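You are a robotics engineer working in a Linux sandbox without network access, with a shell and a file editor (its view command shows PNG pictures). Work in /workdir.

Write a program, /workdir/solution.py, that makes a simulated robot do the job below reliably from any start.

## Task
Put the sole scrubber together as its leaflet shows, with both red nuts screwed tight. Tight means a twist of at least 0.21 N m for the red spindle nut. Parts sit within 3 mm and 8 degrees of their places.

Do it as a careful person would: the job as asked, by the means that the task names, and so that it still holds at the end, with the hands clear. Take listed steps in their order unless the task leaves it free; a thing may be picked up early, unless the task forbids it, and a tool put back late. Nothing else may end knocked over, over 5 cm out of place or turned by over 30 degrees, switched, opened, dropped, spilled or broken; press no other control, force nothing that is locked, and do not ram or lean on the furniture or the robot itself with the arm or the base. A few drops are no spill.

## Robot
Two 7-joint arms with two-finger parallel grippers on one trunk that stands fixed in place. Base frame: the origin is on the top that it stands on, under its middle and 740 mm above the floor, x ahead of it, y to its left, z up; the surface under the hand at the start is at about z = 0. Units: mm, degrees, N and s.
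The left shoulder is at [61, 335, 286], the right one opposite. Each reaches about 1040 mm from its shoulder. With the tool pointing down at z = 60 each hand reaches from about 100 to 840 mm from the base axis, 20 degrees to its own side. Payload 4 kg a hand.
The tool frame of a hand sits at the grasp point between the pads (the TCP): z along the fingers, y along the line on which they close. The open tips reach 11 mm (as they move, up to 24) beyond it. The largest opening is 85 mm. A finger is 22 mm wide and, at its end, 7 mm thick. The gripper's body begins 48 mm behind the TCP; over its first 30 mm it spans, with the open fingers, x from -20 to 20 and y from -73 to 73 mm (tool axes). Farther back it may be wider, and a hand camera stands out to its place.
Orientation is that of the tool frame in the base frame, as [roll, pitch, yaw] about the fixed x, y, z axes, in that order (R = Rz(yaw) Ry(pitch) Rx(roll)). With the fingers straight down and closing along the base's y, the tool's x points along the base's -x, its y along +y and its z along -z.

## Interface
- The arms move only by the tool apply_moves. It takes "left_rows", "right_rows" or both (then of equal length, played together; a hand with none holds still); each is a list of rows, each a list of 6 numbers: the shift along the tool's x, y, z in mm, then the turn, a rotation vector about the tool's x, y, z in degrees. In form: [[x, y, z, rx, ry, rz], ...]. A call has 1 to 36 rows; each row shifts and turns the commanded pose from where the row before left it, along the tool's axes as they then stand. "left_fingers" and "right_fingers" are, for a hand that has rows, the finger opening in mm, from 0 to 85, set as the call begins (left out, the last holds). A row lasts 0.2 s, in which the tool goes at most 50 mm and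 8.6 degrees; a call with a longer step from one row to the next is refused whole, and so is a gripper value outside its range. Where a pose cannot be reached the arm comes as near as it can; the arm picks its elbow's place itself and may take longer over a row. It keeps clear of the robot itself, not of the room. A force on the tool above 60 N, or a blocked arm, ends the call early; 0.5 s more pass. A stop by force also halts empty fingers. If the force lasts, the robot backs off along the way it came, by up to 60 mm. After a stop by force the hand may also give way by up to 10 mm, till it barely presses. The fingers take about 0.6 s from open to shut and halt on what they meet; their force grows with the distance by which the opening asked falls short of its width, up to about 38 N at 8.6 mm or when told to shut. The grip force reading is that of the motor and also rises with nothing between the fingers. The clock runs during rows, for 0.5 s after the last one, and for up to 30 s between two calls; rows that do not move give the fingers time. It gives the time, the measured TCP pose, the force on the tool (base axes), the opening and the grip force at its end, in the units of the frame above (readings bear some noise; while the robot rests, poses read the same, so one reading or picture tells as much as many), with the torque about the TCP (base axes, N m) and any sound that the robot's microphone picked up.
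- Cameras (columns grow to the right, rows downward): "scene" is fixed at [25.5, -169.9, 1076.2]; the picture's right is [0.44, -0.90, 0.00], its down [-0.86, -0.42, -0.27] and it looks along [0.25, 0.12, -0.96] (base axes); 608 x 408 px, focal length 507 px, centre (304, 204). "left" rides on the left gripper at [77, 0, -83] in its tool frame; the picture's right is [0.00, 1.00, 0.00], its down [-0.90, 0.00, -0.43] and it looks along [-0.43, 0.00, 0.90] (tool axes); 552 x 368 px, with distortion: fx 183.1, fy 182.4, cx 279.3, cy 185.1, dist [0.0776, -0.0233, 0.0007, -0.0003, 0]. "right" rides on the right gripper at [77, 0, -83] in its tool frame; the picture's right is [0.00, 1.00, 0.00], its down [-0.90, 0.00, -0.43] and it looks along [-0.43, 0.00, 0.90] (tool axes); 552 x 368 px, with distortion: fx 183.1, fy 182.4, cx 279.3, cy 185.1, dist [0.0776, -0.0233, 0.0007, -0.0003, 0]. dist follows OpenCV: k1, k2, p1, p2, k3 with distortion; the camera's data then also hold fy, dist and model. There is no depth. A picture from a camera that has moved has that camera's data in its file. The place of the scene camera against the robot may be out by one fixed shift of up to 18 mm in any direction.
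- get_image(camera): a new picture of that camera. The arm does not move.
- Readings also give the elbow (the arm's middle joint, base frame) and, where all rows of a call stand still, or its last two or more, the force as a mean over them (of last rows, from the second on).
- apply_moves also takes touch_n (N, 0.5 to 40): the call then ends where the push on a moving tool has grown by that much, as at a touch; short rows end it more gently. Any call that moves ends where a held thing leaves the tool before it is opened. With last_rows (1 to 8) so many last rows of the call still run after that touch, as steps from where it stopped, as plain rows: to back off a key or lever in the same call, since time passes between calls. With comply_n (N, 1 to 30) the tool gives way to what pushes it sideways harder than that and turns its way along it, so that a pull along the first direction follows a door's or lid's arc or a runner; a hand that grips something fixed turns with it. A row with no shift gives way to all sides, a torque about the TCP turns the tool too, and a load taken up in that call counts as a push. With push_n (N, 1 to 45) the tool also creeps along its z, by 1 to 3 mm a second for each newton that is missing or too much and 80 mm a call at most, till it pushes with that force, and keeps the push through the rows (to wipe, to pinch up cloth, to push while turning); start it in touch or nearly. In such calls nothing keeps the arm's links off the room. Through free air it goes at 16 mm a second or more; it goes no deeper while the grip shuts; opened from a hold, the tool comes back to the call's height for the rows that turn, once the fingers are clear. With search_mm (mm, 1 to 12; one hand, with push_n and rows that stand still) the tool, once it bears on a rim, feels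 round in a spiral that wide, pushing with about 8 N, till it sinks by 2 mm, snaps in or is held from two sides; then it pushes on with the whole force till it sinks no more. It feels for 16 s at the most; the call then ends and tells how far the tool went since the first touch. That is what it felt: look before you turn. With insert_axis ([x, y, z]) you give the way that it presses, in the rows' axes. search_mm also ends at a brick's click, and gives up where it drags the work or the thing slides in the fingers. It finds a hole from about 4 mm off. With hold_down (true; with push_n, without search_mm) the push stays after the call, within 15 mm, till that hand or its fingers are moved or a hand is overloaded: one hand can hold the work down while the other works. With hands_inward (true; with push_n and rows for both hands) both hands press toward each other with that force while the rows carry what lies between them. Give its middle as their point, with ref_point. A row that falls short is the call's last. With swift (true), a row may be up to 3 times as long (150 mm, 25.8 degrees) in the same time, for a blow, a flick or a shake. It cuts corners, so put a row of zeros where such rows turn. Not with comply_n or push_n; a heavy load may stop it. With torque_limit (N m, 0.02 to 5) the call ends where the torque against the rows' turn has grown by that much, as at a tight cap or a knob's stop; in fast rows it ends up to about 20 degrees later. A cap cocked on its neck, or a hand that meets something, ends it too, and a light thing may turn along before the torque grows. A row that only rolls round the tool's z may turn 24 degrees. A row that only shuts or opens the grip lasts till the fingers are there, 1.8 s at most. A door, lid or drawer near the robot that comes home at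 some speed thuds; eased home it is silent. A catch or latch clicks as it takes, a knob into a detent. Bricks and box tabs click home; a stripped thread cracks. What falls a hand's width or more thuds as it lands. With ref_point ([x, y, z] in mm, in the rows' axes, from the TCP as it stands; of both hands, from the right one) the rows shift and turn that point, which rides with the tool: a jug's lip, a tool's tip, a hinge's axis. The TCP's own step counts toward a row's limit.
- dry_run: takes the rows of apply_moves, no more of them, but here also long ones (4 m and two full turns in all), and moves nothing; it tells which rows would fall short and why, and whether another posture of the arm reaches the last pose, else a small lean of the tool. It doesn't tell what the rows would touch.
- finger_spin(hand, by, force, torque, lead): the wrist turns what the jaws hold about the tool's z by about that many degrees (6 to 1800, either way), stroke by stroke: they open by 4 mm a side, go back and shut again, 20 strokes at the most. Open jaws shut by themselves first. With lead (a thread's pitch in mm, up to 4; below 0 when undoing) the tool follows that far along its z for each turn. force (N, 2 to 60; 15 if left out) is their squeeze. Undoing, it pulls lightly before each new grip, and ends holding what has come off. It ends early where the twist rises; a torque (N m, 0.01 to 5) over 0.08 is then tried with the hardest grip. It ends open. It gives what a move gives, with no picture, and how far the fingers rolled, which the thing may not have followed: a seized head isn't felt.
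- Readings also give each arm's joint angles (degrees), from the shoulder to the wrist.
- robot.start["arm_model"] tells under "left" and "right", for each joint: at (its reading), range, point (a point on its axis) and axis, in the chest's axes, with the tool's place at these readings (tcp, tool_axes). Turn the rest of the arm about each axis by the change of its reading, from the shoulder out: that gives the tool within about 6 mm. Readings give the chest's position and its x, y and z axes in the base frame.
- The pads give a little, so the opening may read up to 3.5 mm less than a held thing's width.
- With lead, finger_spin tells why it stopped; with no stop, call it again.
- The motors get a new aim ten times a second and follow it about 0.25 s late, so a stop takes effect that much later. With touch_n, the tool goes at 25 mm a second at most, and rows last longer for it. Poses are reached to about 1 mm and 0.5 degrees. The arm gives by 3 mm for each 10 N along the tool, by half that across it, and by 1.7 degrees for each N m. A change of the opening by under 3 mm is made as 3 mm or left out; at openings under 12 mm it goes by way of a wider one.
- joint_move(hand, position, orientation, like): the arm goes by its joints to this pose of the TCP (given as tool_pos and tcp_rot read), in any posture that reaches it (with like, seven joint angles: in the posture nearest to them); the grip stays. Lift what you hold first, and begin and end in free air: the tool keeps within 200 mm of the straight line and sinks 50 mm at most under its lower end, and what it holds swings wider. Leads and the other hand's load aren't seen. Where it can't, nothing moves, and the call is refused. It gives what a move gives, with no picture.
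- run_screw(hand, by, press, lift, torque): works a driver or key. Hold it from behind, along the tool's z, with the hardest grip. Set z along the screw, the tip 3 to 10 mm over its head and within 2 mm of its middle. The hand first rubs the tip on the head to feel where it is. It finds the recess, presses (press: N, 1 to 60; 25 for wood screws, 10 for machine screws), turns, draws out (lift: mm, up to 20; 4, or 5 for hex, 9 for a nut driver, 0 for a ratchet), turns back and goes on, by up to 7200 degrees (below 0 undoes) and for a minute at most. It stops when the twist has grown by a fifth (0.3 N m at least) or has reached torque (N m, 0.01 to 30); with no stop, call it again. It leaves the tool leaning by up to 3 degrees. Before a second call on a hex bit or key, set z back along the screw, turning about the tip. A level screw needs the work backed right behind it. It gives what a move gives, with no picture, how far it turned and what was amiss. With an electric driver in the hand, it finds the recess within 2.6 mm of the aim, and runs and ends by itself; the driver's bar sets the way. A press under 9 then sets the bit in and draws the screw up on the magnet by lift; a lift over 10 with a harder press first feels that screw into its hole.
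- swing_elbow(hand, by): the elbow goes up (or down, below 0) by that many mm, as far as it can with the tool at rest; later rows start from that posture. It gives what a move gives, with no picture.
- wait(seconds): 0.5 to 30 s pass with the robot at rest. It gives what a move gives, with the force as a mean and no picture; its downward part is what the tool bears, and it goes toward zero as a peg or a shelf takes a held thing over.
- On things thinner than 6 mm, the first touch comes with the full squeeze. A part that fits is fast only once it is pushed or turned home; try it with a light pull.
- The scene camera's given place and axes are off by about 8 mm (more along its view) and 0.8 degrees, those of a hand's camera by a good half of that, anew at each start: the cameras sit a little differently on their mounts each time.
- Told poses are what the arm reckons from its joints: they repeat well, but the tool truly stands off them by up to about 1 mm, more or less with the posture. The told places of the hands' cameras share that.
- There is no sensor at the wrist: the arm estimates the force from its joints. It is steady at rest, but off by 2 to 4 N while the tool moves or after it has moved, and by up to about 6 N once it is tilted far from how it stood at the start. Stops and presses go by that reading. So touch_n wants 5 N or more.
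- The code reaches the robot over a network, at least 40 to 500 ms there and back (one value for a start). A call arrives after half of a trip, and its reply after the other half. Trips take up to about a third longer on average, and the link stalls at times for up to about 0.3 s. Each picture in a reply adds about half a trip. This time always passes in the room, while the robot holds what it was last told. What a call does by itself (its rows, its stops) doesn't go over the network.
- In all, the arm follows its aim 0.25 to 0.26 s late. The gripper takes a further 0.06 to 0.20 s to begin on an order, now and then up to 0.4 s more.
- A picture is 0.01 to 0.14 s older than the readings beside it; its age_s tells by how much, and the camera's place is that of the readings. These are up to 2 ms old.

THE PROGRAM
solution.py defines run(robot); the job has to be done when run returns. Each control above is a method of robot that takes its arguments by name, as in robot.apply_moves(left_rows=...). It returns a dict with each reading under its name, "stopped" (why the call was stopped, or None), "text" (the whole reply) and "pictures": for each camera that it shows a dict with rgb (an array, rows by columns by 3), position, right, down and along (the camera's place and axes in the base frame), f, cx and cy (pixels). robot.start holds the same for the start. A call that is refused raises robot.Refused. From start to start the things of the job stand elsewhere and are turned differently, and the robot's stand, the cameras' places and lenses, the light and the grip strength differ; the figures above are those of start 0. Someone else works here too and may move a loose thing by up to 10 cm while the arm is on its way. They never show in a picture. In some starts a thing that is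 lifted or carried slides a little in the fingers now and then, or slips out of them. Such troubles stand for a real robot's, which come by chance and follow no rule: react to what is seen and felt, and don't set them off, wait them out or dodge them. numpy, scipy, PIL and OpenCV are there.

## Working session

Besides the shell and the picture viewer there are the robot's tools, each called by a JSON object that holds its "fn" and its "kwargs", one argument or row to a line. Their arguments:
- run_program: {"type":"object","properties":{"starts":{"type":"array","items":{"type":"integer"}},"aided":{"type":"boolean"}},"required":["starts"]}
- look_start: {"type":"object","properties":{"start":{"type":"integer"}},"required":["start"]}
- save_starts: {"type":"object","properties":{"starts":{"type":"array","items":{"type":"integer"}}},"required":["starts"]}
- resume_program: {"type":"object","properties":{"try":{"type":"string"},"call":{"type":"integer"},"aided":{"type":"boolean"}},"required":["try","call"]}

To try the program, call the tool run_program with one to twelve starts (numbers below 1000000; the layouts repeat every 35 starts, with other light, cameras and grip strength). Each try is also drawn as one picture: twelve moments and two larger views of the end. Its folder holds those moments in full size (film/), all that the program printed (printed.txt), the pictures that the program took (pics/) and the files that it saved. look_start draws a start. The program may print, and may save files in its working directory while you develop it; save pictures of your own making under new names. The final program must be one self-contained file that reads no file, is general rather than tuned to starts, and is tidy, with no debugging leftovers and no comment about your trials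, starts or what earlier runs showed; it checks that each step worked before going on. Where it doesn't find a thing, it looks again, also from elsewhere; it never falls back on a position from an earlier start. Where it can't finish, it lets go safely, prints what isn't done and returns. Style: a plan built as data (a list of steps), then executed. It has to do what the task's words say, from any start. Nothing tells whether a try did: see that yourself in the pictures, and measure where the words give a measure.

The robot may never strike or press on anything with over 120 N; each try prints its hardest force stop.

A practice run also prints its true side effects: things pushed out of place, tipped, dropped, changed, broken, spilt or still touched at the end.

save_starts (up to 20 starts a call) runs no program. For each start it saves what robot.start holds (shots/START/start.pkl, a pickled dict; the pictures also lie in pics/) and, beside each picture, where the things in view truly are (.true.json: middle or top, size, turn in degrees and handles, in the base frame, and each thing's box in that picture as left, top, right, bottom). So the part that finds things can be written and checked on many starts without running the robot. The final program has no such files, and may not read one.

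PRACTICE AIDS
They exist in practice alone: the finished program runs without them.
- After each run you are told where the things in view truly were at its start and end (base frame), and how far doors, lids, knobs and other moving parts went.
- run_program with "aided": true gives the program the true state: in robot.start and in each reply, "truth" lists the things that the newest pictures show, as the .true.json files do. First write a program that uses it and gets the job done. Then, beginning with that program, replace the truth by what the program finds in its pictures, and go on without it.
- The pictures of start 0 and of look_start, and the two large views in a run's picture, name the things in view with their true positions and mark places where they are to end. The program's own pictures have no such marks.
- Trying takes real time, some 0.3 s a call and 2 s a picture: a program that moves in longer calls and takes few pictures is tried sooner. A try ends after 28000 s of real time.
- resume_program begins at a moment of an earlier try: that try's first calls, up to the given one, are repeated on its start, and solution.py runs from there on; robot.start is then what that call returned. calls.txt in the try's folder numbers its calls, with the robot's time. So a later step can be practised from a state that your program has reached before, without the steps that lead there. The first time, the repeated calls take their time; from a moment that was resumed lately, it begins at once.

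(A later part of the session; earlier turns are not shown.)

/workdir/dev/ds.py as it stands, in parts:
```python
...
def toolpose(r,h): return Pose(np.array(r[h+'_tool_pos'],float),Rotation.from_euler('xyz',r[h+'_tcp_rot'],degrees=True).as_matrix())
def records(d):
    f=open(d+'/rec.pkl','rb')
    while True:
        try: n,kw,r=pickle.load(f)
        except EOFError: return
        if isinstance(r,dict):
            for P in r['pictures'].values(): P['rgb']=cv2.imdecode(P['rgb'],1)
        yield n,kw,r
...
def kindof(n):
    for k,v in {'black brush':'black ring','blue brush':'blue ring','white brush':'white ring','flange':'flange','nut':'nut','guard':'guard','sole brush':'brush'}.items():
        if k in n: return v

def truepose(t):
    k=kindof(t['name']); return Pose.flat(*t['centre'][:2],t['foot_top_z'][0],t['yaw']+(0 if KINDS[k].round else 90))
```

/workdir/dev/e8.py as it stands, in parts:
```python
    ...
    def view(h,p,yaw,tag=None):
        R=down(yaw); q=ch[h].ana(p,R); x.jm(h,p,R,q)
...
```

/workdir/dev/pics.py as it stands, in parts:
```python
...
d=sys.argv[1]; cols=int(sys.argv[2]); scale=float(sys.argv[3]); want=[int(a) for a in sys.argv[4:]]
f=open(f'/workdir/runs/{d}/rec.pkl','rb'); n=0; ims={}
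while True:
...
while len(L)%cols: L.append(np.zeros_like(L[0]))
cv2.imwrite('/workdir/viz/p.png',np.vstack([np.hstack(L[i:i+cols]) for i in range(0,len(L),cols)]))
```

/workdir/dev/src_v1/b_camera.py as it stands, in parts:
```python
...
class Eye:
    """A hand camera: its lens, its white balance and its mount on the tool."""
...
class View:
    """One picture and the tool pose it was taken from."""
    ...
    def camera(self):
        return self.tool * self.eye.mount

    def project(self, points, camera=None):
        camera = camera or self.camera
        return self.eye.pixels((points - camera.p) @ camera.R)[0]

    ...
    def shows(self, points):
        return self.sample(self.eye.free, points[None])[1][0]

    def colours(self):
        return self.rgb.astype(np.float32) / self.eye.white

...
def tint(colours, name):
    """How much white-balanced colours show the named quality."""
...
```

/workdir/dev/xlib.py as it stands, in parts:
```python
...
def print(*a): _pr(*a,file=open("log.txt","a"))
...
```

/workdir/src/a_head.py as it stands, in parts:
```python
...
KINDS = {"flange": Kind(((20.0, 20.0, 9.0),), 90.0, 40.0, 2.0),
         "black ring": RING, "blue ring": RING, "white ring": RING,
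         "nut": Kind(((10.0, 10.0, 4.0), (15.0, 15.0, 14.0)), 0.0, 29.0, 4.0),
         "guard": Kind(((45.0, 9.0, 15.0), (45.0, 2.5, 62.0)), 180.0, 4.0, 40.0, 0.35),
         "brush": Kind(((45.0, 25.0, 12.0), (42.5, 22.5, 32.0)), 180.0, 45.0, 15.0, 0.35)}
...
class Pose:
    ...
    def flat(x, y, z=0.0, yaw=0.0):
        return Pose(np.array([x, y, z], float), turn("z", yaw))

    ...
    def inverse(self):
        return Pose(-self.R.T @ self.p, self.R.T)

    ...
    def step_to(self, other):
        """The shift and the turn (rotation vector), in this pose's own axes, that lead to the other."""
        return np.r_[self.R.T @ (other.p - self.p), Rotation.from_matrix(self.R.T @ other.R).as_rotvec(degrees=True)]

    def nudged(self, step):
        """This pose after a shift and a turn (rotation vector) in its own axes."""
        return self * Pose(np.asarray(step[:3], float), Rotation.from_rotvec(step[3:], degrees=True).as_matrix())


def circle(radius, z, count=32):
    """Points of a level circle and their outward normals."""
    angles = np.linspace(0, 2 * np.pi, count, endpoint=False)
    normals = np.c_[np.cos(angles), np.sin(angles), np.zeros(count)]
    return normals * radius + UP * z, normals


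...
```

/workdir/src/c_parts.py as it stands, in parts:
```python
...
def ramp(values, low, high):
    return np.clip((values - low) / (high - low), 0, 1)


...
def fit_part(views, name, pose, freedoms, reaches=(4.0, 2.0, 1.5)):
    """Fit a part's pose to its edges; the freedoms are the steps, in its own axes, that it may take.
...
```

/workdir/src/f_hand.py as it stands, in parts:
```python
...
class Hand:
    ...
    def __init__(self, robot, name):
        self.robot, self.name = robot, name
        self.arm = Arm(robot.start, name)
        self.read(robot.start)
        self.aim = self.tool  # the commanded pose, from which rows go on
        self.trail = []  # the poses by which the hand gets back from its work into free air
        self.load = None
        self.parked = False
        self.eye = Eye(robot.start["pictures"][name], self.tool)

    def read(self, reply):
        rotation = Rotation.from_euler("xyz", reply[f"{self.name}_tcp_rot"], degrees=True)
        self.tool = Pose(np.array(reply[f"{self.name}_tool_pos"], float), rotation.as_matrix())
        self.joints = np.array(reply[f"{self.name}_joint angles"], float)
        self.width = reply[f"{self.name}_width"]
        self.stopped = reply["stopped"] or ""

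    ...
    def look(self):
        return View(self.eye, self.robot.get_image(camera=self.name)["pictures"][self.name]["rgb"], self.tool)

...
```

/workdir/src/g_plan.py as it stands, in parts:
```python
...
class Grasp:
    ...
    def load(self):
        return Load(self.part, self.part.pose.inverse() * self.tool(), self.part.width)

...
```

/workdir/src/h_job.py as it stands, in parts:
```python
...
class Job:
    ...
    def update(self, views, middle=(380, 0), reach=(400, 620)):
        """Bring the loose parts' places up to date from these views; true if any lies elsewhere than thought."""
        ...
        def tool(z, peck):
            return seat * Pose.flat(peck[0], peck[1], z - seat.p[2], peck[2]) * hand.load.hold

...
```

```bash
cd /workdir; for s in 1 2 4 7 8 10 11 13 14 17 18 19; do echo "#### $s"; awk '/^==/{p=($0~/brush|guard/)} p' runs/020_start$s/log.txt | grep -E "^pick|held|gauge|in:" | sed 's/truth//; s/  */ /g' | cut -c1-125 | awk '/gauge/{g++; if(g>2)next} /^pick/{g=0} {print}'; done
```

```text
#### 1
pick right [ 454. -277. 0.] yaw 180 lean 0 gap 34.7
 held #123 [ 456.08 -277.73] 61.5 w 45.2 in tool [ 0.55 -0. 36.85] ([456.0, -279.0, 16.0], 152.0, 0)
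 gauge #129 dz -3.8 sup 0.47 [427.92 -20.06 176.23] ([427.0, -21.0, 195.0], 91.0, 0)
 in: calls 3 foot 47.6 seat [427.64 -20.45 50. ] 0
pick left [395. 219. 0.] yaw 180 lean 0 gap 52.7
 held #315 [395.53 218.95] 43.9 w 4.1 in tool [ 1.65 0. 64.5 ] ([395.0, 218.0, 31.0], -46.0, 0)
 gauge #321 dz -1.7 sup 0.50 [ 427.45 -155.5 178.24] ([427.0, -155.0, 210.0], -90.0, 0)
 gauge #324 dz 8.2 sup 0.41 [ 427.52 -155.41 69.2 ] ([426.0, -155.0, 88.0], -90.0, 0)
#### 2
pick left [ 222. -111. 0.] yaw 0 lean 0 gap 28.4
pick left [246. -99. 0.] yaw 90 lean 0 gap 26.6
 held #167 [247.76 -97.74] 166.8 w 45.1 in tool [ 0.52 0. 36.85] ([247.0, -97.0, 16.0], 77.0, 0)
 gauge #174 dz -6.9 sup 0.46 [377.76 30.16 173.11] ([377.0, 30.0, 196.0], 90.0, 0)
 in: calls 3 foot 51.0 seat [377.93 29.72 50. ] 180
#### 4
pick right [210. -91. 0.] yaw 90 lean 10 gap 11.1
 held #116 [209.41 -92.13] 92.4 w 44.7 in tool [-4.77 0. 38.18] ([209.0, -91.0, 16.0], 2.0, 0)
 gauge #122 dz -4.8 sup 0.56 [427.97 -20.9 175.01] ([427.0, -21.0, 195.0], 90.0, 0)
 gauge #125 dz -7.0 sup 0.60 [427.72 -20.62 45.88] ([427.0, -20.0, 73.0], 90.0, 0)
 in: calls 4 foot 45.9 seat [427.98 -20.47 50. ] -180
pick right [ 299. -108. 0.] yaw 180 lean 0 gap 26.7
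 held #308 [ 299.77 -108.04] 15.0 w 4.0 in tool [ 0.89 0. 64.5 ] ([299.0, -108.0, 31.0], 105.0, 0)
 gauge #314 dz -7.0 sup 0.54 [ 428.81 -155.69 172.75] ([428.0, -156.0, 210.0], 90.0, 0)
 in: calls 3 foot 47.4 seat [ 428.13 -155.47 50. ] 0
pick right [111. 13. 0.] yaw 180 lean -10 gap 23.6
 held #328 [113.07 13.02] 7.2 w 4.0 in tool [11.04 0. 65.11] ([113.0, 13.0, 31.0], -83.0, 0)
 gauge #334 dz -2.9 sup 0.66 [428.28 114.6 177.05] ([428.0, 115.0, 211.0], -90.0, 0)
 in: calls 3 foot 46.7 seat [427.84 114.53 50. ] 0
#### 7
pick right [212. 60. 0.] yaw 90 lean 0 gap 51.8
pick right [212. 59. 0.] yaw 270 lean 0 gap 51.9
 held #119 [210.47 59.05] 168.0 w 44.8 in tool [-0.05 0. 36.85] ([211.0, 59.0, 16.0], 78.0, 0)
 gauge #125 dz -3.0 sup 0.56 [ 427.38 -119.96 177.3 ] ([427.0, -120.0, 195.0], -90.0, 0)
 in: calls 3 foot 48.0 seat [ 428.06 -120.25 50. ] 0
pick left [365. 93. 0.] yaw 180 lean 10 gap 38.2
pick right [ 348. -375. 0.] yaw 90 lean 0 gap 74.1
 held #340 [ 347.71 -375.35] 97.7 w 3.8 in tool [ 1.17 0. 64.5 ] ([348.0, -375.0, 31.0], 8.0, 0)
 gauge #346 dz -0.1 sup 0.48 [ 427.76 -255.01 180.1 ] ([427.0, -255.0, 211.0], 90.0, 0)
 in: calls 3 foot 50.6 seat [ 427.81 -255.25 50. ] 180
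pick right [367. 95. 0.] yaw 180 lean 0 gap 43.1
 held #360 [362.61 89.17] 48.1 w 3.8 in tool [-5.13 0. 64.5 ] ([356.0, 82.0, 31.0], 138.0, 0)
 gauge #366 dz 0.3 sup 0.44 [428.27 15.12 179.86] ([419.0, 15.0, 210.0], 90.0, 0)
 gauge #369 dz 7.0 sup 0.37 [428.46 14.9 64.13] ([419.0, 15.0, 88.0], 90.0, 0)
#### 8
pick left [201. -57. 0.] yaw 0 lean 0 gap 51.3
 held #113 [198.2 -57.31] 63.2 w 45.2 in tool [ 0.23 0. 36.85] ([199.0, -57.0, 16.0], -26.0, 0)
 gauge #119 dz -2.9 sup 0.63 [ 377.66 -170.5 177.1 ] ([378.0, -170.0, 195.0], 90.0, 0)
 in: calls 3 foot 48.1 seat [ 377.7 -170.2 50. ] 180
pick right [423. 76. 0.] yaw 90 lean 0 gap 49.4
 held #369 [424.25 74.92] 150.8 w 4.0 in tool [ 1.2 0. 64.5] ([423.0, 75.0, 31.0], 61.0, 0)
 gauge #375 dz -0.3 sup 0.49 [ 378.81 -306.14 179.87] ([378.0, -305.0, 211.0], 90.0, 0)
 in: calls 3 foot 50.4 seat [ 379.1 -305.06 50. ] -180
pick right [ 307. -432. 0.] yaw 0 lean 0 gap 71.5
 held #389 [ 306.59 -432.3 ] 82.9 w 4.0 in tool [ 0.33 -0. 64.5 ] ([306.0, -432.0, 31.0], -7.0, 0)
 gauge #396 dz -2.7 sup 0.61 [378.15 -35.11 177.42] ([377.0, -36.0, 211.0], 90.0, 0)
 in: calls 3 foot 47.8 seat [378.34 -35.06 50. ] -180
#### 10
pick left [ 188. -217. 0.] yaw 90 lean 0 gap 41.3
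 held #111 [ 188.23 -218.87] 153.9 w 45.2 in tool [-0.3 -0. 36.85] ([187.0, -218.0, 16.0], 64.0, 0)
 gauge #117 dz -0.6 sup 0.49 [427.5 -20.07 179.11] ([427.0, -20.0, 194.0], 90.0, 0)
 gauge #120 dz -6.3 sup 0.53 [427.84 -20.1 51.61] ([427.0, -20.0, 73.0], 90.0, 0)
 in: calls 4 foot 51.6 seat [427.96 -20.21 50. ] -180
#### 11
pick right [296. -31. 0.] yaw 90 lean 0 gap 34.8
 held #115 [297.03 -32.24] -0.9 w 45.2 in tool [ 0.03 0. 36.85] ([297.0, -32.0, 16.0], -91.0, 0)
 gauge #121 dz -2.8 sup 0.56 [428.13 -20.33 176.8 ] ([427.0, -20.0, 195.0], -90.0, 0)
 in: calls 3 foot 48.1 seat [428.03 -20.11 50. ] 0
pick right [377. 205. 0.] yaw 0 lean 0 gap 56.2
 held #313 [377.25 204.91] 113.0 w 4.0 in tool [-0.1 0. 64.5] ([377.0, 204.0, 31.0], 23.0, 0)
 gauge #320 dz -3.0 sup 0.45 [ 428.11 -155.2 178.25] ([428.0, -155.0, 212.0], -90.0, 0)
 in: calls 3 foot 48.0 seat [ 428.15 -155.11 50. ] 0
pick right [ 315. -257. 0.] yaw 180 lean 0 gap 38.0
 held #334 [ 315.04 -256.43] 61.2 w 4.0 in tool [-0.04 0. 64.5 ] ([315.0, -256.0, 31.0], -29.0, 0)
 gauge #340 dz -4.1 sup 0.51 [427.35 114.67 175.07] ([428.0, 115.0, 211.0], -90.0, 0)
 in: calls 3 foot 46.2 seat [427.91 114.89 50. ] 0
#### 13
pick right [259. 144. 0.] yaw 90 lean 0 gap 57.1
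 held #117 [259.41 144.74] 158.5 w 45.2 in tool [ 0.5 -0. 36.85] ([258.0, 145.0, 16.0], 68.0, 1)
 gauge #123 dz -2.8 sup 0.46 [428.53 30.07 177.81] ([427.0, 30.0, 195.0], 90.0, 0)
 in: calls 3 foot 48.1 seat [428.16 29.91 50. ] 180
#### 14
pick left [ 142. -149. 0.] yaw 90 lean 0 gap 29.2
 held #121 [ 140.67 -148.79] 116.5 w 45.1 in tool [-0.15 -0. 36.85] ([140.0, -148.0, 16.0], -153.0, 0)
 gauge #127 dz -0.7 sup 0.54 [427.95 -20.06 179.48] ([427.0, -20.0, 195.0], -90.0, 0)
 gauge #130 dz -1.1 sup 0.67 [427.85 -20.47 56.89] ([427.0, -20.0, 73.0], -90.0, 0)
 in: calls 9 foot 51.3 seat [427.69 -19.86 50. ] 180
pick left [348. 174. 0.] yaw 90 lean 0 gap 24.0
 held #326 [346.09 177.73] 116.4 w 4.0 in tool [-2.27 -0. 64.5 ] ([348.0, 174.0, 31.0], -154.0, 0)
 gauge #332 dz -2.6 sup 0.50 [ 427.64 -155.1 177.28] ([432.0, -155.0, 211.0], -90.0, 0)
 gauge #335 dz 6.6 sup 0.48 [ 427.31 -155.47 61.67] ([432.0, -155.0, 88.0], -90.0, 0)
 in: calls 34 foot 51.0 seat [ 427.41 -154.86 50. ] 180
pick left [ 323. -233. 0.] yaw 90 lean 0 gap 45.2
 held #377 [ 323.61 -232.9 ] 98.9 w 4.0 in tool [ 0.93 -0. 64.5 ] ([324.0, -233.0, 31.0], -171.0, 0)
 gauge #383 dz 0.5 sup 0.63 [427.83 115.52 180.62] ([428.0, 115.0, 211.0], -90.0, 0)
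 in: calls 3 foot 50.4 seat [427.97 115.14 50. ] 180
#### 17
pick left [ 225. -132. 0.] yaw 0 lean 0 gap 26.2
 held #122 [ 224.45 -134.15] 85.6 w 45.2 in tool [ 0.78 -0. 36.85] ([225.0, -133.0, 16.0], -5.0, 0)
 gauge #128 dz -1.5 sup 0.44 [378.28 -70.37 178.02] ([377.0, -70.0, 194.0], 90.0, 0)
 gauge #131 dz -1.8 sup 0.61 [378.22 -70.46 55.14] ([377.0, -70.0, 73.0], 90.0, 0)
 in: calls 9 foot 47.9 seat [377.95 -70.25 50. ] 180
#### 18
pick left [ 107. -198. 0.] yaw 0 lean 10 gap 14.7
pick left [ 125. -218. 0.] yaw 180 lean 0 gap 12.3
 held #165 [ 126.62 -219.8 ] 83.9 w 45.2 in tool [ 1.33 -0. 36.85] ([127.0, -220.0, 16.0], 174.0, 0)
 gauge #171 dz -5.8 sup 0.61 [377.83 -71.54 174.5 ] ([378.0, -71.0, 192.0], 90.0, 0)
 in: calls 3 foot 48.0 seat [377.78 -70.82 50. ] 0
pick right [ 193. -453. 0.] yaw 90 lean -20 gap 17.7
 held #378 [ 193.7 -452.81] 172.1 w 4.2 in tool [20.4 0. 63.64] ([195.0, -453.0, 31.0], 82.0, 0)
 gauge #384 dz 0.4 sup 0.70 [ 378.36 -204.96 180.35] ([379.0, -205.0, 212.0], 90.0, 1)
 gauge #387 dz 10.7 sup 0.59 [ 378.17 -205.61 66.41] ([379.0, -205.0, 88.0], 90.0, 1)
#### 19
pick right [105. 131. 0.] yaw 180 lean -10 gap 10.5
 held #133 [103.34 131.55] 76.9 w 44.9 in tool [ 5.46 0. 38.06] ([104.0, 132.0, 16.0], -13.0, 0)
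 gauge #139 dz -0.8 sup 0.53 [ 428.23 -120.41 179.47] ([428.0, -120.0, 196.0], -90.0, 0)
 in: calls 3 foot 50.7 seat [ 427.83 -120.29 50. ] 0
```

```bash
cd /workdir; cat > dev/multi.py <<'EOF'
import sys,pickle,numpy as np,cv2
# usage: multi.py cols scale x0 y0 x1 y1 run:call ...
cols=int(sys.argv[1]); scale=float(sys.argv[2]); x0,y0,x1,y1=map(int,sys.argv[3:7]); L=[]
cache={}
for a in sys.argv[7:]:
    d,c=a.split(':')
    if d not in cache:
        f=open(f'/workdir/runs/{d}/rec.pkl','rb'); cache[d]=[]
        while True:
            try: cache[d].append(pickle.load(f))
            except EOFError: break
    n=int(c)
    while cache[d][n][0]!='get_image': n+=1
    name,kw,r=cache[d][n]
    im=cv2.imdecode(r['pictures'][kw['camera']]['rgb'],1)[y0:y1,x0:x1,::-1].copy(); im=cv2.resize(im,None,fx=scale,fy=scale,interpolation=cv2.INTER_CUBIC)
    cv2.putText(im,f'{d[4:]} {n}',(4,16),0,0.5,(0,255,255),1); L.append(im)
while len(L)%cols: L.append(np.zeros_like(L[0]))
cv2.imwrite('/workdir/viz/p.png',np.vstack([np.hstack(L[i:i+cols]) for i in range(0,len(L),cols)]))
EOF
python dev/multi.py 3 2.2 170 100 390 330 020_start4:110 020_start4:116 020_start4:122 020_start14:320 020_start14:326 020_start14:332; cp viz/p.png viz/p1.png;  python dev/multi.py 3 2.2 170 100 390 330 020_start4:125 020_start4:127 020_start14:335 020_start7:354 020_start7:357 020_start7:360
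```

```text
(no output)
```

View /workdir/viz/p1.png

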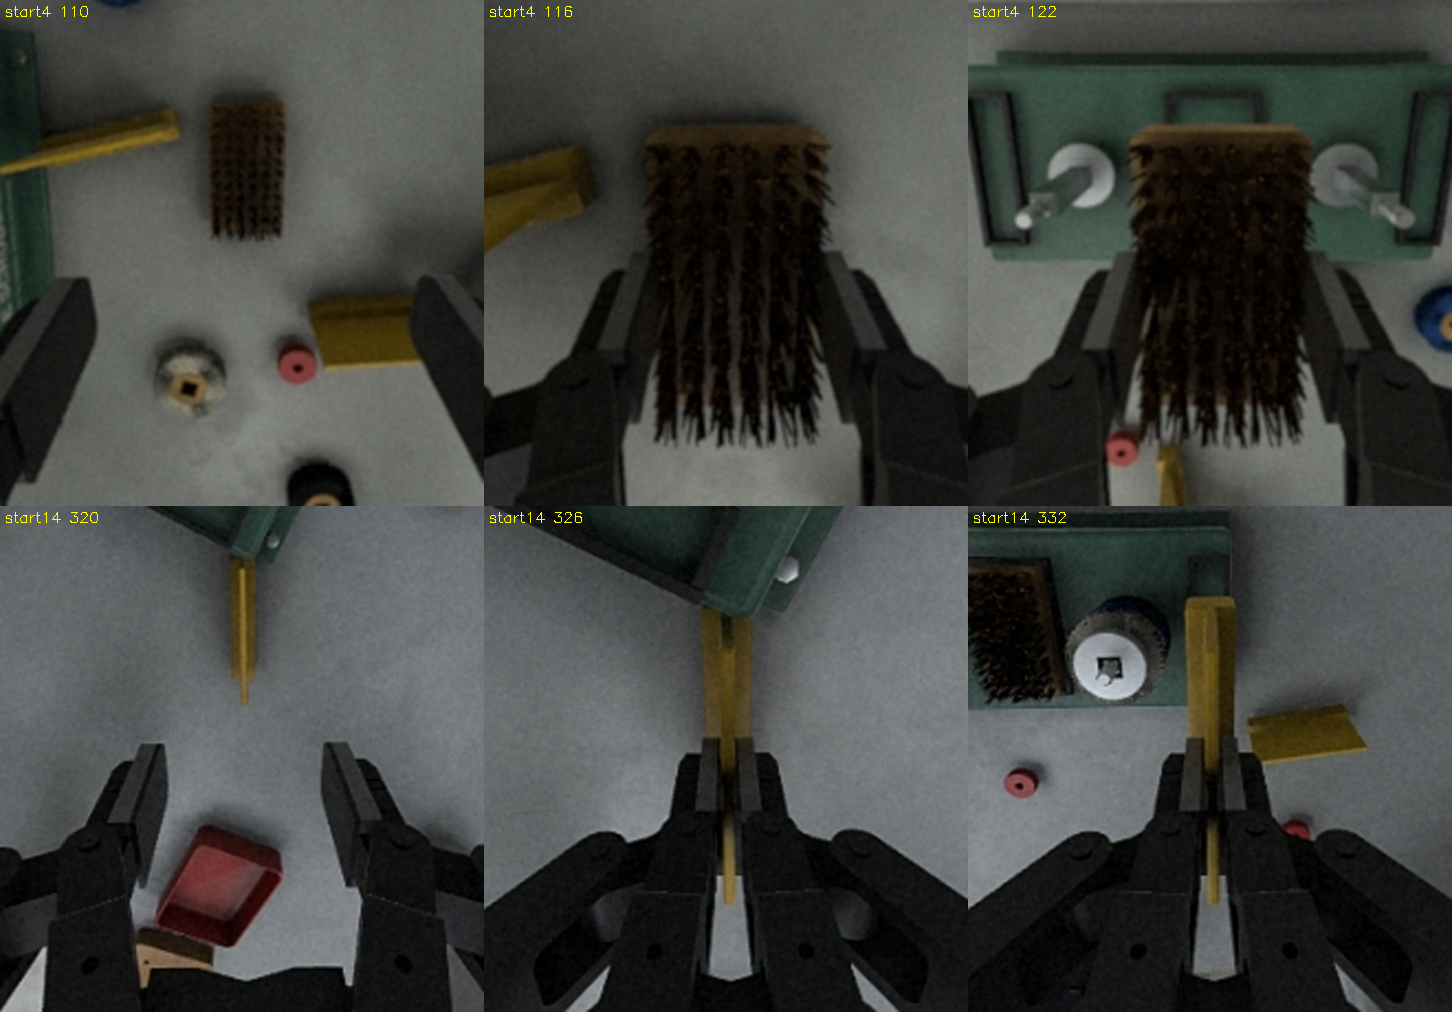

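View /workdir/viz/p.png

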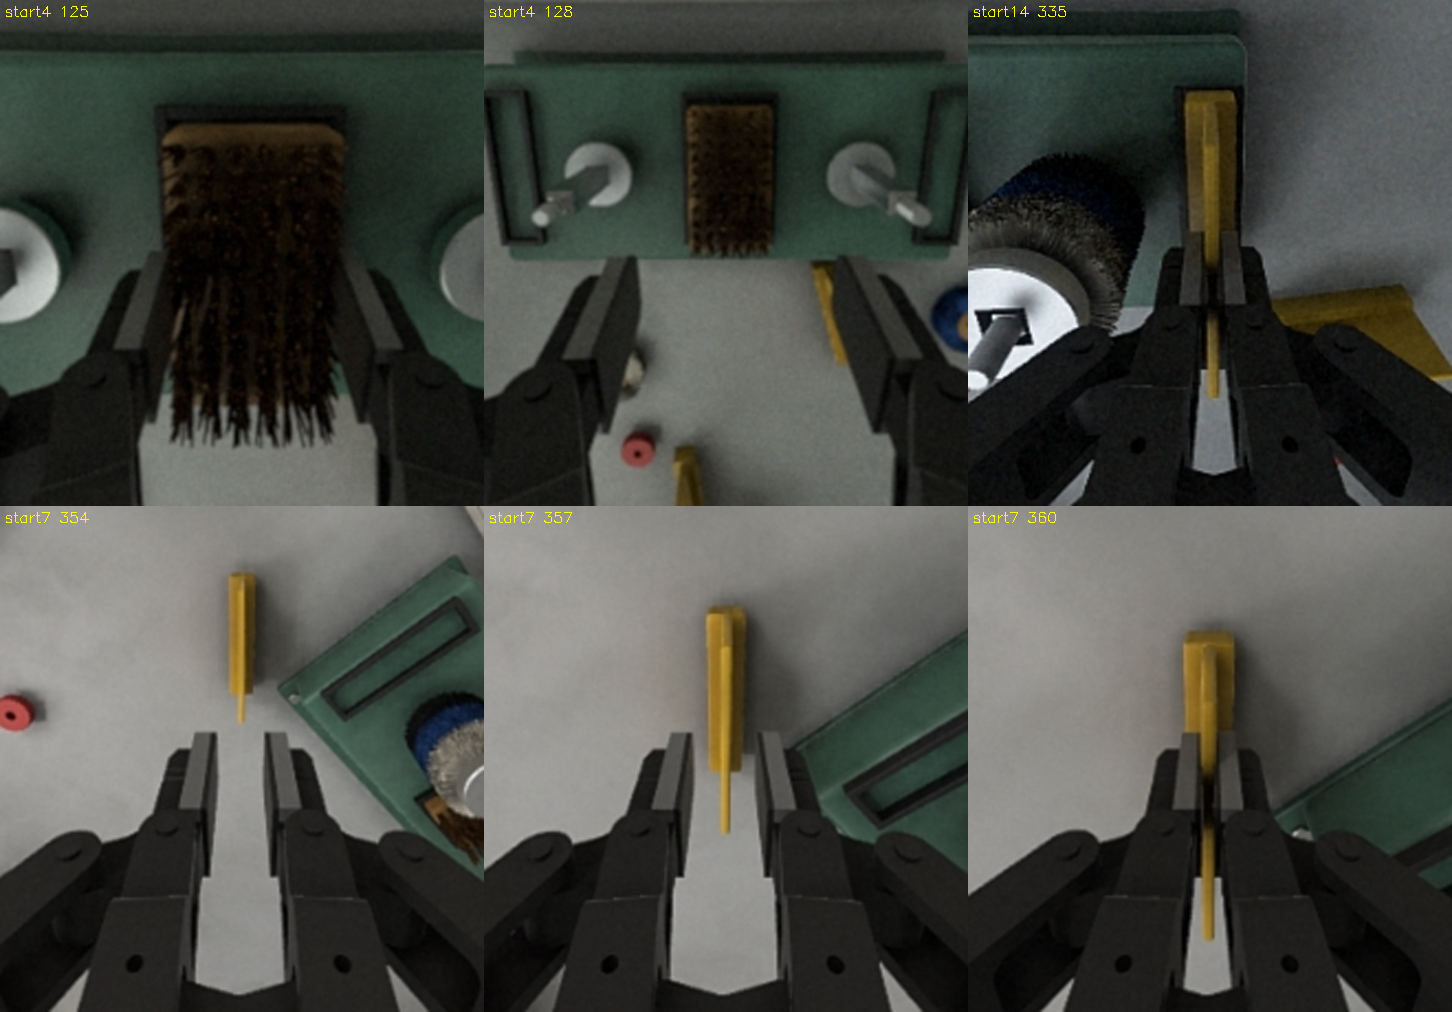

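```bash
cd /workdir; cat >> dev/ds.py <<'EOF'

class _Up(pickle.Unpickler):
    def persistent_load(s,i): return None if i=='REC' else globals()[i[4:]]
def loadjob(run,n=None):
    fs=sorted(int(f[:-4]) for f in os.listdir(f'/workdir/runs/{run}/jobs')); n=fs[1] if n is None else max(f for f in fs if f<=n)
    return _Up(open(f'/workdir/runs/{run}/jobs/{n}.pkl','rb')).load()[0]
def shots(run,job=None):
    """All pictures of a run as Views with .n .hand .width .grip .truth"""
    job=job or loadjob(run); eyes={h.name:h.eye for h in job.hands}; out=[]
    for i,(n,kw,r) in enumerate(records('/workdir/runs/'+run)):
        if not isinstance(r,dict): continue
        if 'left_tool_pos' in r: last=r
        if n=='get_image':
            h=kw['camera']; v=View(eyes[h],r['pictures'][h]['rgb'],toolpose(last,h)); v.n=i; v.hand=h; v.width=last[h+'_width']; v.grip=last[h+'_grasp_force']
            v.truth=[t for t in r.get('truth',[]) if kindof(t['name'])]; out.append(v)
    return job,out
EOF
cat > dev/t_m1.py <<'EOF'
exec(open('dev/ds.py').read())
L=[]
for run,ns in (('020_start18',(96,99,100,111,116,384)),('020_start2',(156,160,163))):
    job,V=shots(run); print([v.n for v in V][28:50]); 
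    if run.endswith('18'): print([ (t['name'],t['centre'],t['size'],t['tilt']) for t in V[-1].truth][:20])
    for n in ns:
        v=min(V,key=lambda v:abs(v.n-n)); c=v.colours(); s=cv2.blur(c,(3,3))
        m=np.dstack([ramp(tint(s,'orange'),0.05,0.35),ramp(tint(c,'yellow'),0.2,0.5),ramp(tint(c,'red'),0.1,0.4)])
        L.append(np.vstack([v.rgb[...,::-1],(m*255).astype(np.uint8)]))
cv2.imwrite('viz/p.png',np.vstack([np.hstack(L[i:i+3]) for i in (0,3)]))
EOF
python dev/t_m1.py; grep -A12 "#119  found" runs/020_start18/log.txt | cut -c1-150; grep -B2 -A5 "204\|203" runs/020_start18/log.txt | grep -E "pick|held" | head
```

```text
[67, 70, 73, 76, 82, 87, 95, 98, 101, 113, 115, 117, 119, 127, 130, 133, 139, 144, 152, 159, 162, 165]
[('black brush ring', [378.0, -150.0, 74.0], [55.0, 55.0, 18.0], 0), ('blue brush ring', [378.0, 10.0, 92.0], [55.0, 55.0, 18.0], 0), ('white brush ring', [378.0, 10.0, 110.0], [55.0, 55.0, 18.0], 0), ('flange', [378.0, 10.0, 124.0], [40.0, 40.0, 9.0], 0), ('flange', [378.0, 10.0, 61.0], [40.0, 40.0, 9.0], 180), ('splash guard', [144.0, 242.0, 31.0], [18.0, 90.0, 62.0], 0), ('black brush ring', [378.0, 10.0, 74.0], [55.0, 55.0, 18.0], 0), ('blue brush ring', [378.0, -150.0, 92.0], [55.0, 55.0, 18.0], 0), ('white brush ring', [378.0, -150.0, 110.0], [55.0, 55.0, 18.0], 0), ('flange', [378.0, -150.0, 61.0], [40.0, 40.0, 9.0], 0), ('flange', [379.0, -150.0, 124.0], [40.0, 40.0, 9.0], 0), ('splash guard', [377.0, -203.0, 88.0], [18.0, 90.0, 62.0], 0), ('flat sole brush', [378.0, -71.0, 66.0], [50.0, 90.0, 32.0], 0), ('red spindle nut', [143.0, 28.0, 7.0], [30.0, 30.0, 14.0], 0), ('red spindle nut', [214.0, -384.0, 7.0], [30.0, 30.0, 14.0], 0)]
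[70, 80, 83, 86, 92, 97, 105, 108, 111, 118, 121, 123, 125, 128, 131, 134, 140, 145, 153, 156, 161, 164]
#119  found (array([203.67, 174.82,   0.  ]), array([0., 0., 1.])) truth ([204.0, 176.0, 5.0], 120.0, 180)
== #119 t=274.9 mount flange 1
pick right [204. 175.   0.] yaw 220 lean 0 gap 15.4
  held #133 [204.18 174.96] 30.2 w 39.1 in tool [-0.75 -0.02 25.8 ] truth ([203.0, 176.0, 5.0], 120.0, 180)
  gauge #139 dz -0.1 sup 0.80 [378.96   9.09 180.93] truth ([378.0, 10.0, 184.0], 89.0, 180)
  in: calls 3 foot 74.0 seat [378.74   8.92  56.  ] 0
== #144 t=339.5 mount brush 0
pick left [ 107. -198.    0.] yaw 0 lean 10 gap 14.7
  slant [ 17.68  17.68 150.  ]
update changed [('flange', array([ 377., -463.])), ('flange', array([227., -37.])), ('brush', array([ 125., -218.])), ('black ring', array([275., 167.
!! #152 t=357.0 SETBACK in pick: a part has been moved
== #152 t=357.0 mount brush 0
pick left [ 125. -218.    0.] yaw 180 lean 0 gap 12.3
pick right [169. 165.   0.] yaw 260 lean 0 gap 27.4
  held #101 [168.87 164.65] -20.7 w 39.1 in tool [-0.85  0.05 25.2 ] truth ([168.0, 165.0, 5.0], -112.0, 0)
#105 t=241.8 joint_move STOP stopped (right hand): the held thing left the tool; the commanded pose is now the measured one ['heard: thud']
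pick right [204. 175.   0.] yaw 220 lean 0 gap 15.4
  held #133 [204.18 174.96] 30.2 w 39.1 in tool [-0.75 -0.02 25.8 ] truth ([203.0, 176.0, 5.0], 120.0, 180)
pick left [ 107. -198.    0.] yaw 0 lean 10 gap 14.7
  held #378 [ 193.7  -452.81] 172.1 w 4.2 in tool [20.4   0.   63.64] truth ([195.0, -453.0, 31.0], 82.0, 0)
```

View /workdir/viz/p.png

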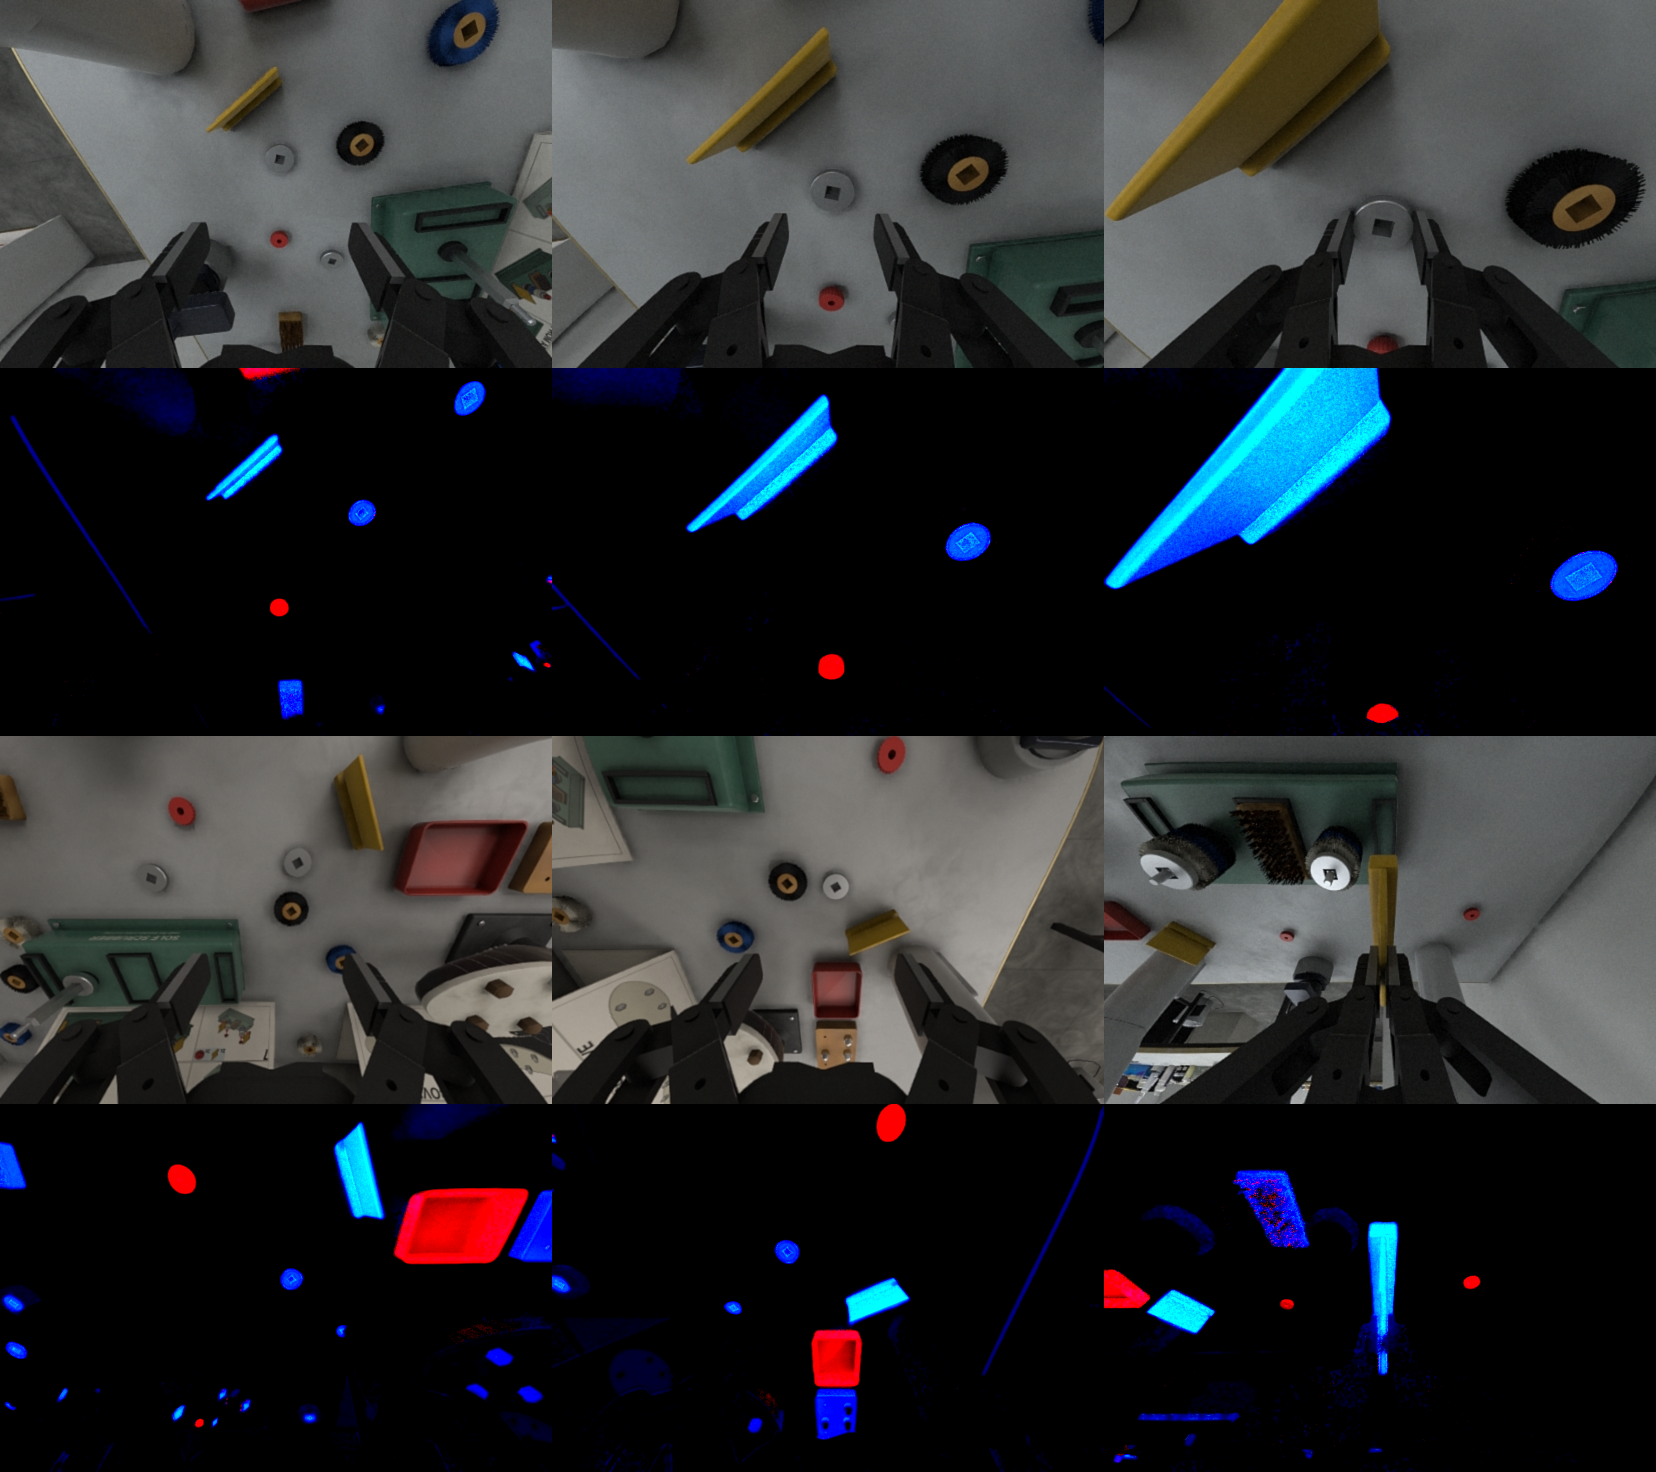

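```bash
cd /workdir; cat > dev/sil.py <<'EOF'
FAN = circle(1, 0, 24)[1][:, :2].T
def patches(view, name):
    c=view.__dict__.setdefault('pc',{})
    if name not in c:
        colours=view.colours()
        smooth=cv2.GaussianBlur(colours,(0,0),0.8)
        if name=='guard': m=tint(colours,'yellow')-0.28
        elif name=='nut': m=tint(colours,'red')-0.2
        elif name=='brush': m=np.minimum(tint(smooth,'orange')-0.13, 0.38-cv2.dilate(tint(smooth,'yellow'),np.ones((3,3))))
        else: m=tint(colours,'orange')-0.2
        mask=(cv2.resize(m,None,fx=3,fy=3)>0).astype(np.uint8)
        cs=cv2.findContours(mask,cv2.RETR_EXTERNAL,cv2.CHAIN_APPROX_SIMPLE)[0]
        c[name]=[(cv2.convexHull(k)[:,0].astype(np.float32)-1)/3 for k in cs if cv2.contourArea(k)>100]
    return c[name]
HULL={n:KINDS[n].hull for n in KINDS}
def extent(view,name,pose):
    pts=pose(HULL[name]); px=view.project(pts); P=cv2.convexHull(px.astype(np.float32))
    own=[b for b in patches(view,name) if cv2.intersectConvexConvex(P,b)[0]>0.4*min(cv2.contourArea(b),cv2.contourArea(P))]
    if not own: return np.full(24,np.nan),np.ones(24,bool)
    return (np.concatenate(own)@FAN).max(0), view.shows(pts)[(px@FAN).argmax(0)]
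def fit_sil(views,name,pose,freedoms,rounds=2):
    for _ in range(rounds):
        S=[extent(v,name,pose) for v in views]
        def misfit(a):
            pts=pose.nudged(a@freedoms)(HULL[name])
            return np.concatenate([np.nan_to_num(e-(v.project(pts)@FAN).max(0),nan=30)[u] for v,(e,u) in zip(views,S)]+[0.01*a])
        fit=least_squares(misfit,np.zeros(len(freedoms)),loss='soft_l1' if _==0 else 'cauchy',f_scale=0.7,max_nfev=25)
        pose=pose.nudged(fit.x@freedoms)
    return pose,fit.fun[:-len(freedoms)]
EOF
cat > dev/mkgb.py <<'EOF'
exec(open('dev/ds.py').read())
out=[]
for run in sorted(os.listdir('runs')):
    if not run.startswith('020'): continue
    job,V=shots(run)
    for v in V[:28]+[v for v in V[28:] if any(kindof(t['name']) in('guard','brush') and np.hypot(*(v.tool.p-t['centre'])[:2])<60 for t in v.truth)]:
        v.run=run; out.append(v)
pickle.dump([(vars(v.eye)|{'mount':vars(v.eye.mount)},{k:(vars(x) if k=='tool' else x) for k,x in vars(v).items() if k!='eye'}) for v in out],open('dev/gb.pkl','wb')); print(len(out))
EOF
python dev/mkgb.py; cat >> dev/ds.py <<'EOF'
def loadviews(fn):
    out=[]
    for e,d in pickle.load(open(fn,'rb')):
        eye=Eye.__new__(Eye); eye.__dict__=e; eye.mount=Pose(**e['mount']) if isinstance(e['mount'],dict) else e['mount']
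        v=View(eye,d['rgb'],Pose(**d['tool'])); v.__dict__.update({k:x for k,x in d.items() if k not in('tool',)}); out.append(v)
    return out
EOF
cat > dev/t_s1.py <<'EOF'
exec(open('dev/ds.py').read()); exec(open('dev/sil.py').read())
V=loadviews('dev/gb.pkl'); rng=np.random.default_rng(0); R={}
for v in V:
    if v.n<60: continue
    for t in v.truth:
        k=kindof(t['name'])
        if k not in('guard','brush') or np.hypot(*(v.tool.p-t['centre'])[:2])>60 or t['foot_top_z'][0]>1: continue
        T=truepose(t); T.p[2]=0
        if (T.inverse()(v.camera.p))[0]<0: T=T*Pose.flat(0,0,0,180)
        h=v.tool.p[2]-(64 if k=='guard' else 37); tag='hand' if v.grip>10 else 'close' if h<80 else 'gate'
        P,res=fit_sil([v],k,T.nudged([rng.uniform(-12,12),rng.uniform(-3,3),0,0,0,rng.uniform(-5,5)]) if tag!='hand' else T.nudged([3,0,0,0,0,0]),np.eye(6)[[0,1,5] if tag!='hand' else [0]])
        P2,sup=fit_part([v],k,P,np.eye(6)[[0,1,5] if tag!='hand' else [0]],(2,1.5))
        R.setdefault((k,tag),[]).append([*T.step_to(P)[[0,1,5]],np.mean(np.abs(res)<1.5),np.median(res),*T.step_to(P2)[[0,1,5]],sup])
        if abs(T.step_to(P)[0])>1.8 or np.mean(np.abs(res)<1.5)<0.6: print(v.run,v.n,k,tag,np.array(R[k,tag][-1]))
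for k in sorted(R): a=np.array(R[k]); print(k,len(a),'\n  med',np.median(a,0),'\n  sd ',a.std(0))
EOF
python dev/t_s1.py
```

```text
546
020_start1 120 brush close [-0.76 -0.61  0.64  0.58 -0.73  0.27 -0.42 -0.47  0.75]
020_start10 108 brush close [-0.91 -2.13  2.23  0.54 -0.68  1.03 -0.91  0.74  0.68]
020_start10 111 brush hand [-0.03 -0.    0.    0.29 -1.64  1.32  0.    0.    0.6 ]
020_start11 109 brush gate [-2.09  0.16 -1.13  0.58 -0.43 -1.28 -0.85  0.49  0.75]
020_start11 112 brush close [-2.26 -2.39  2.7   0.58 -0.8  -0.35 -1.34  1.02  0.54]
020_start11 115 brush hand [-2.56 -0.    0.    0.69  0.44 -2.27  0.    0.    0.3 ]
020_start11 328 guard gate [-2.26 -1.09  0.6   0.58 -0.9  -0.26 -0.19 -0.15  0.78]
020_start11 331 guard close [-2.17  0.43 -1.8   0.62 -0.8  -0.51 -0.8  -0.61  0.74]
020_start11 334 guard hand [-2.13 -0.    0.    1.   -0.15 -0.23 -0.    0.    0.41]
020_start13 111 brush gate [-1.21 -1.44  1.98  0.58 -0.59 -0.79  0.42  0.    0.79]
020_start13 114 brush close [-0.92 -1.28  2.34  0.58 -0.68  0.85  0.13  0.42  0.7 ]
020_start13 117 brush hand [-1.    0.    0.    0.5  -0.65  1.    0.    0.    0.58]
020_start14 115 brush gate [-1.84  1.75 -1.27  0.54 -0.67 -0.16  1.45 -0.8   0.71]
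020_start14 118 brush close [-1.88 -0.24  0.64  0.5  -1.16 -0.3   0.51 -0.21  0.74]
020_start14 121 brush hand [-1.67  0.    0.    0.5  -0.69  0.53  0.    0.    0.49]
020_start14 320 guard gate [-2.45  1.47 -2.03  0.58 -0.46 -0.77  0.01 -0.18  0.84]
020_start14 323 guard close [-3.31  1.53 -2.08  0.5  -1.48 -1.65 -0.12 -0.31  0.74]
020_start14 326 guard hand [-4.49 -0.    0.    0.69 -0.46 -4.3  -0.    0.    0.59]
020_start14 374 guard close [-2.02  1.73 -2.11  0.58 -0.63 -1.11  0.2  -0.42  0.78]
020_start14 377 guard hand [-2.25 -0.    0.    0.5  -1.48 -1.66 -0.    0.    0.47]
020_start17 116 brush gate [ 0.01  1.27 -1.16  0.58 -0.53  0.78  0.84 -0.14  0.68]
020_start17 119 brush close [-0.66  0.93 -1.9   0.54 -0.51  1.14  0.03 -0.19  0.65]
020_start18 159 brush gate [-0.4  -0.36 -0.42  0.54 -1.32  0.44  0.11  0.51  0.54]
020_start18 162 brush close [-1.16  0.91 -1.44  0.58 -0.72 -0.31 -0.28  0.01  0.72]
020_start18 165 brush hand [-1.43 -0.    0.    0.42 -0.74 -0.11 -0.    0.    0.61]
020_start18 372 guard gate [-2.49 -2.09  1.49  0.62 -0.87 -0.57 -1.3  -0.58  0.82]
020_start18 375 guard close [-2.09 -2.43  1.61  0.67 -0.88 -0.77 -0.66 -0.08  0.56]
020_start18 378 guard hand [-2.73  0.    0.    0.58 -0.86 -1.04  0.    0.    0.68]
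020_start19 133 brush hand [-2.61 -0.    0.    0.5  -0.54 -0.68 -0.    0.    0.51]
020_start2 153 brush gate [-0.33 -0.86 -1.    0.58 -0.56 -0.11  1.3  -0.01  0.58]
020_start2 161 brush gate [-1.09 -0.67  0.88  0.54 -0.59  1.01 -0.04 -0.32  0.51]
020_start2 164 brush close [-1.83 -1.18  1.11  0.5  -0.84 -1.32 -1.03  0.48  0.7 ]
020_start2 167 brush hand [-1.34  0.    0.    0.25  2.97 -1.34 -0.    0.    0.39]
020_start4 113 brush close [-0.72  2.07 -1.84  0.58 -1.11 -0.59  0.82  0.39  0.53]
020_start4 322 guard gate [-2.64  0.1  -1.31  0.62 -1.01 -1.14 -0.4  -1.27  0.62]
020_start4 325 guard close [-2.39  0.86 -1.39  0.62 -0.81 -0.35  0.17 -0.28  0.74]
020_start7 109 brush gate [-0.18 -0.84  2.15  0.58 -0.57  0.71 -0.    1.    0.74]
020_start7 119 brush hand [-0.96  0.    0.    0.54 -0.87  0.3   0.    0.    0.56]
020_start7 318 guard gate [ 4.15 -0.41 -0.22  0.54 -1.33 -0.69 -0.76 -0.13  0.66]
020_start7 321 guard close [ 1.63 -0.61 -0.72  0.58 -1.11 -0.85 -0.4  -1.13  0.64]
020_start7 324 guard hand [-2.91 -0.    0.    0.92 -0.16 -0.81 -0.    0.    0.21]
020_start7 334 guard gate [-2.07  2.14 -2.73  0.62 -0.88 -0.3   0.56 -0.5   0.78]
020_start7 337 guard close [-2.2  -0.97  0.94  0.58 -0.92 -0.61  0.22 -0.19  0.91]
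020_start7 340 guard hand [-1.83 -0.    0.    0.42 -1.9   0.08 -0.    0.    0.28]
020_start7 354 guard gate [-3.11  2.06 -2.47  0.62 -0.83 -1.04  0.1  -1.32  0.76]
020_start7 357 guard close [-2.18  1.21 -1.68  0.62 -0.78 -0.14 -0.35 -0.96  0.82]
020_start8 107 brush gate [-0.76 -0.48 -0.97  0.58 -0.55 -0.02 -0.83 -0.26  0.79]
020_start8 110 brush close [-1.17 -0.44 -0.65  0.54 -0.75  0.61 -0.74 -0.46  0.77]
020_start8 363 guard gate [-1.75 -1.04  0.9   0.58 -0.9   0.61 -0.03 -0.58  0.84]
020_start8 369 guard hand [-2.04  0.    0.    0.92 -0.31 -1.46  0.    0.    0.54]
('brush', 'close') 13 
  med [-0.92 -0.44 -0.65  0.58 -0.73  0.12 -0.2   0.01  0.7 ] 
  sd  [0.57 1.32 1.67 0.05 0.21 0.67 0.62 0.44 0.09]
('brush', 'gate') 15 
  med [-0.44 -0.24 -0.78  0.58 -0.59  0.06  0.16  0.    0.72] 
  sd  [0.84 1.04 1.18 0.04 0.3  0.71 0.74 0.49 0.09]
('brush', 'hand') 12 
  med [-1.17  0.    0.    0.52 -0.29  0.29  0.    0.    0.5 ] 
  sd  [0.72 0.   0.   0.18 1.09 0.99 0.   0.   0.11]
('guard', 'close') 13 
  med [-2.02  0.43 -1.39  0.62 -0.81 -0.51 -0.35 -0.31  0.74] 
  sd  [1.08 1.16 1.37 0.04 0.25 0.5  0.49 0.36 0.09]
('guard', 'gate') 13 
  med [-1.75  0.1  -1.31  0.62 -0.88 -0.26 -0.03 -0.5   0.78] 
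  sd  [1.73 1.28 1.59 0.03 0.2  0.62 0.69 0.48 0.08]
('guard', 'hand') 13 
  med [-1.83 -0.    0.    0.85 -0.26 -0.1  -0.    0.    0.47] 
  sd  [0.84 0.   0.   0.19 0.57 1.31 0.   0.   0.13]
```

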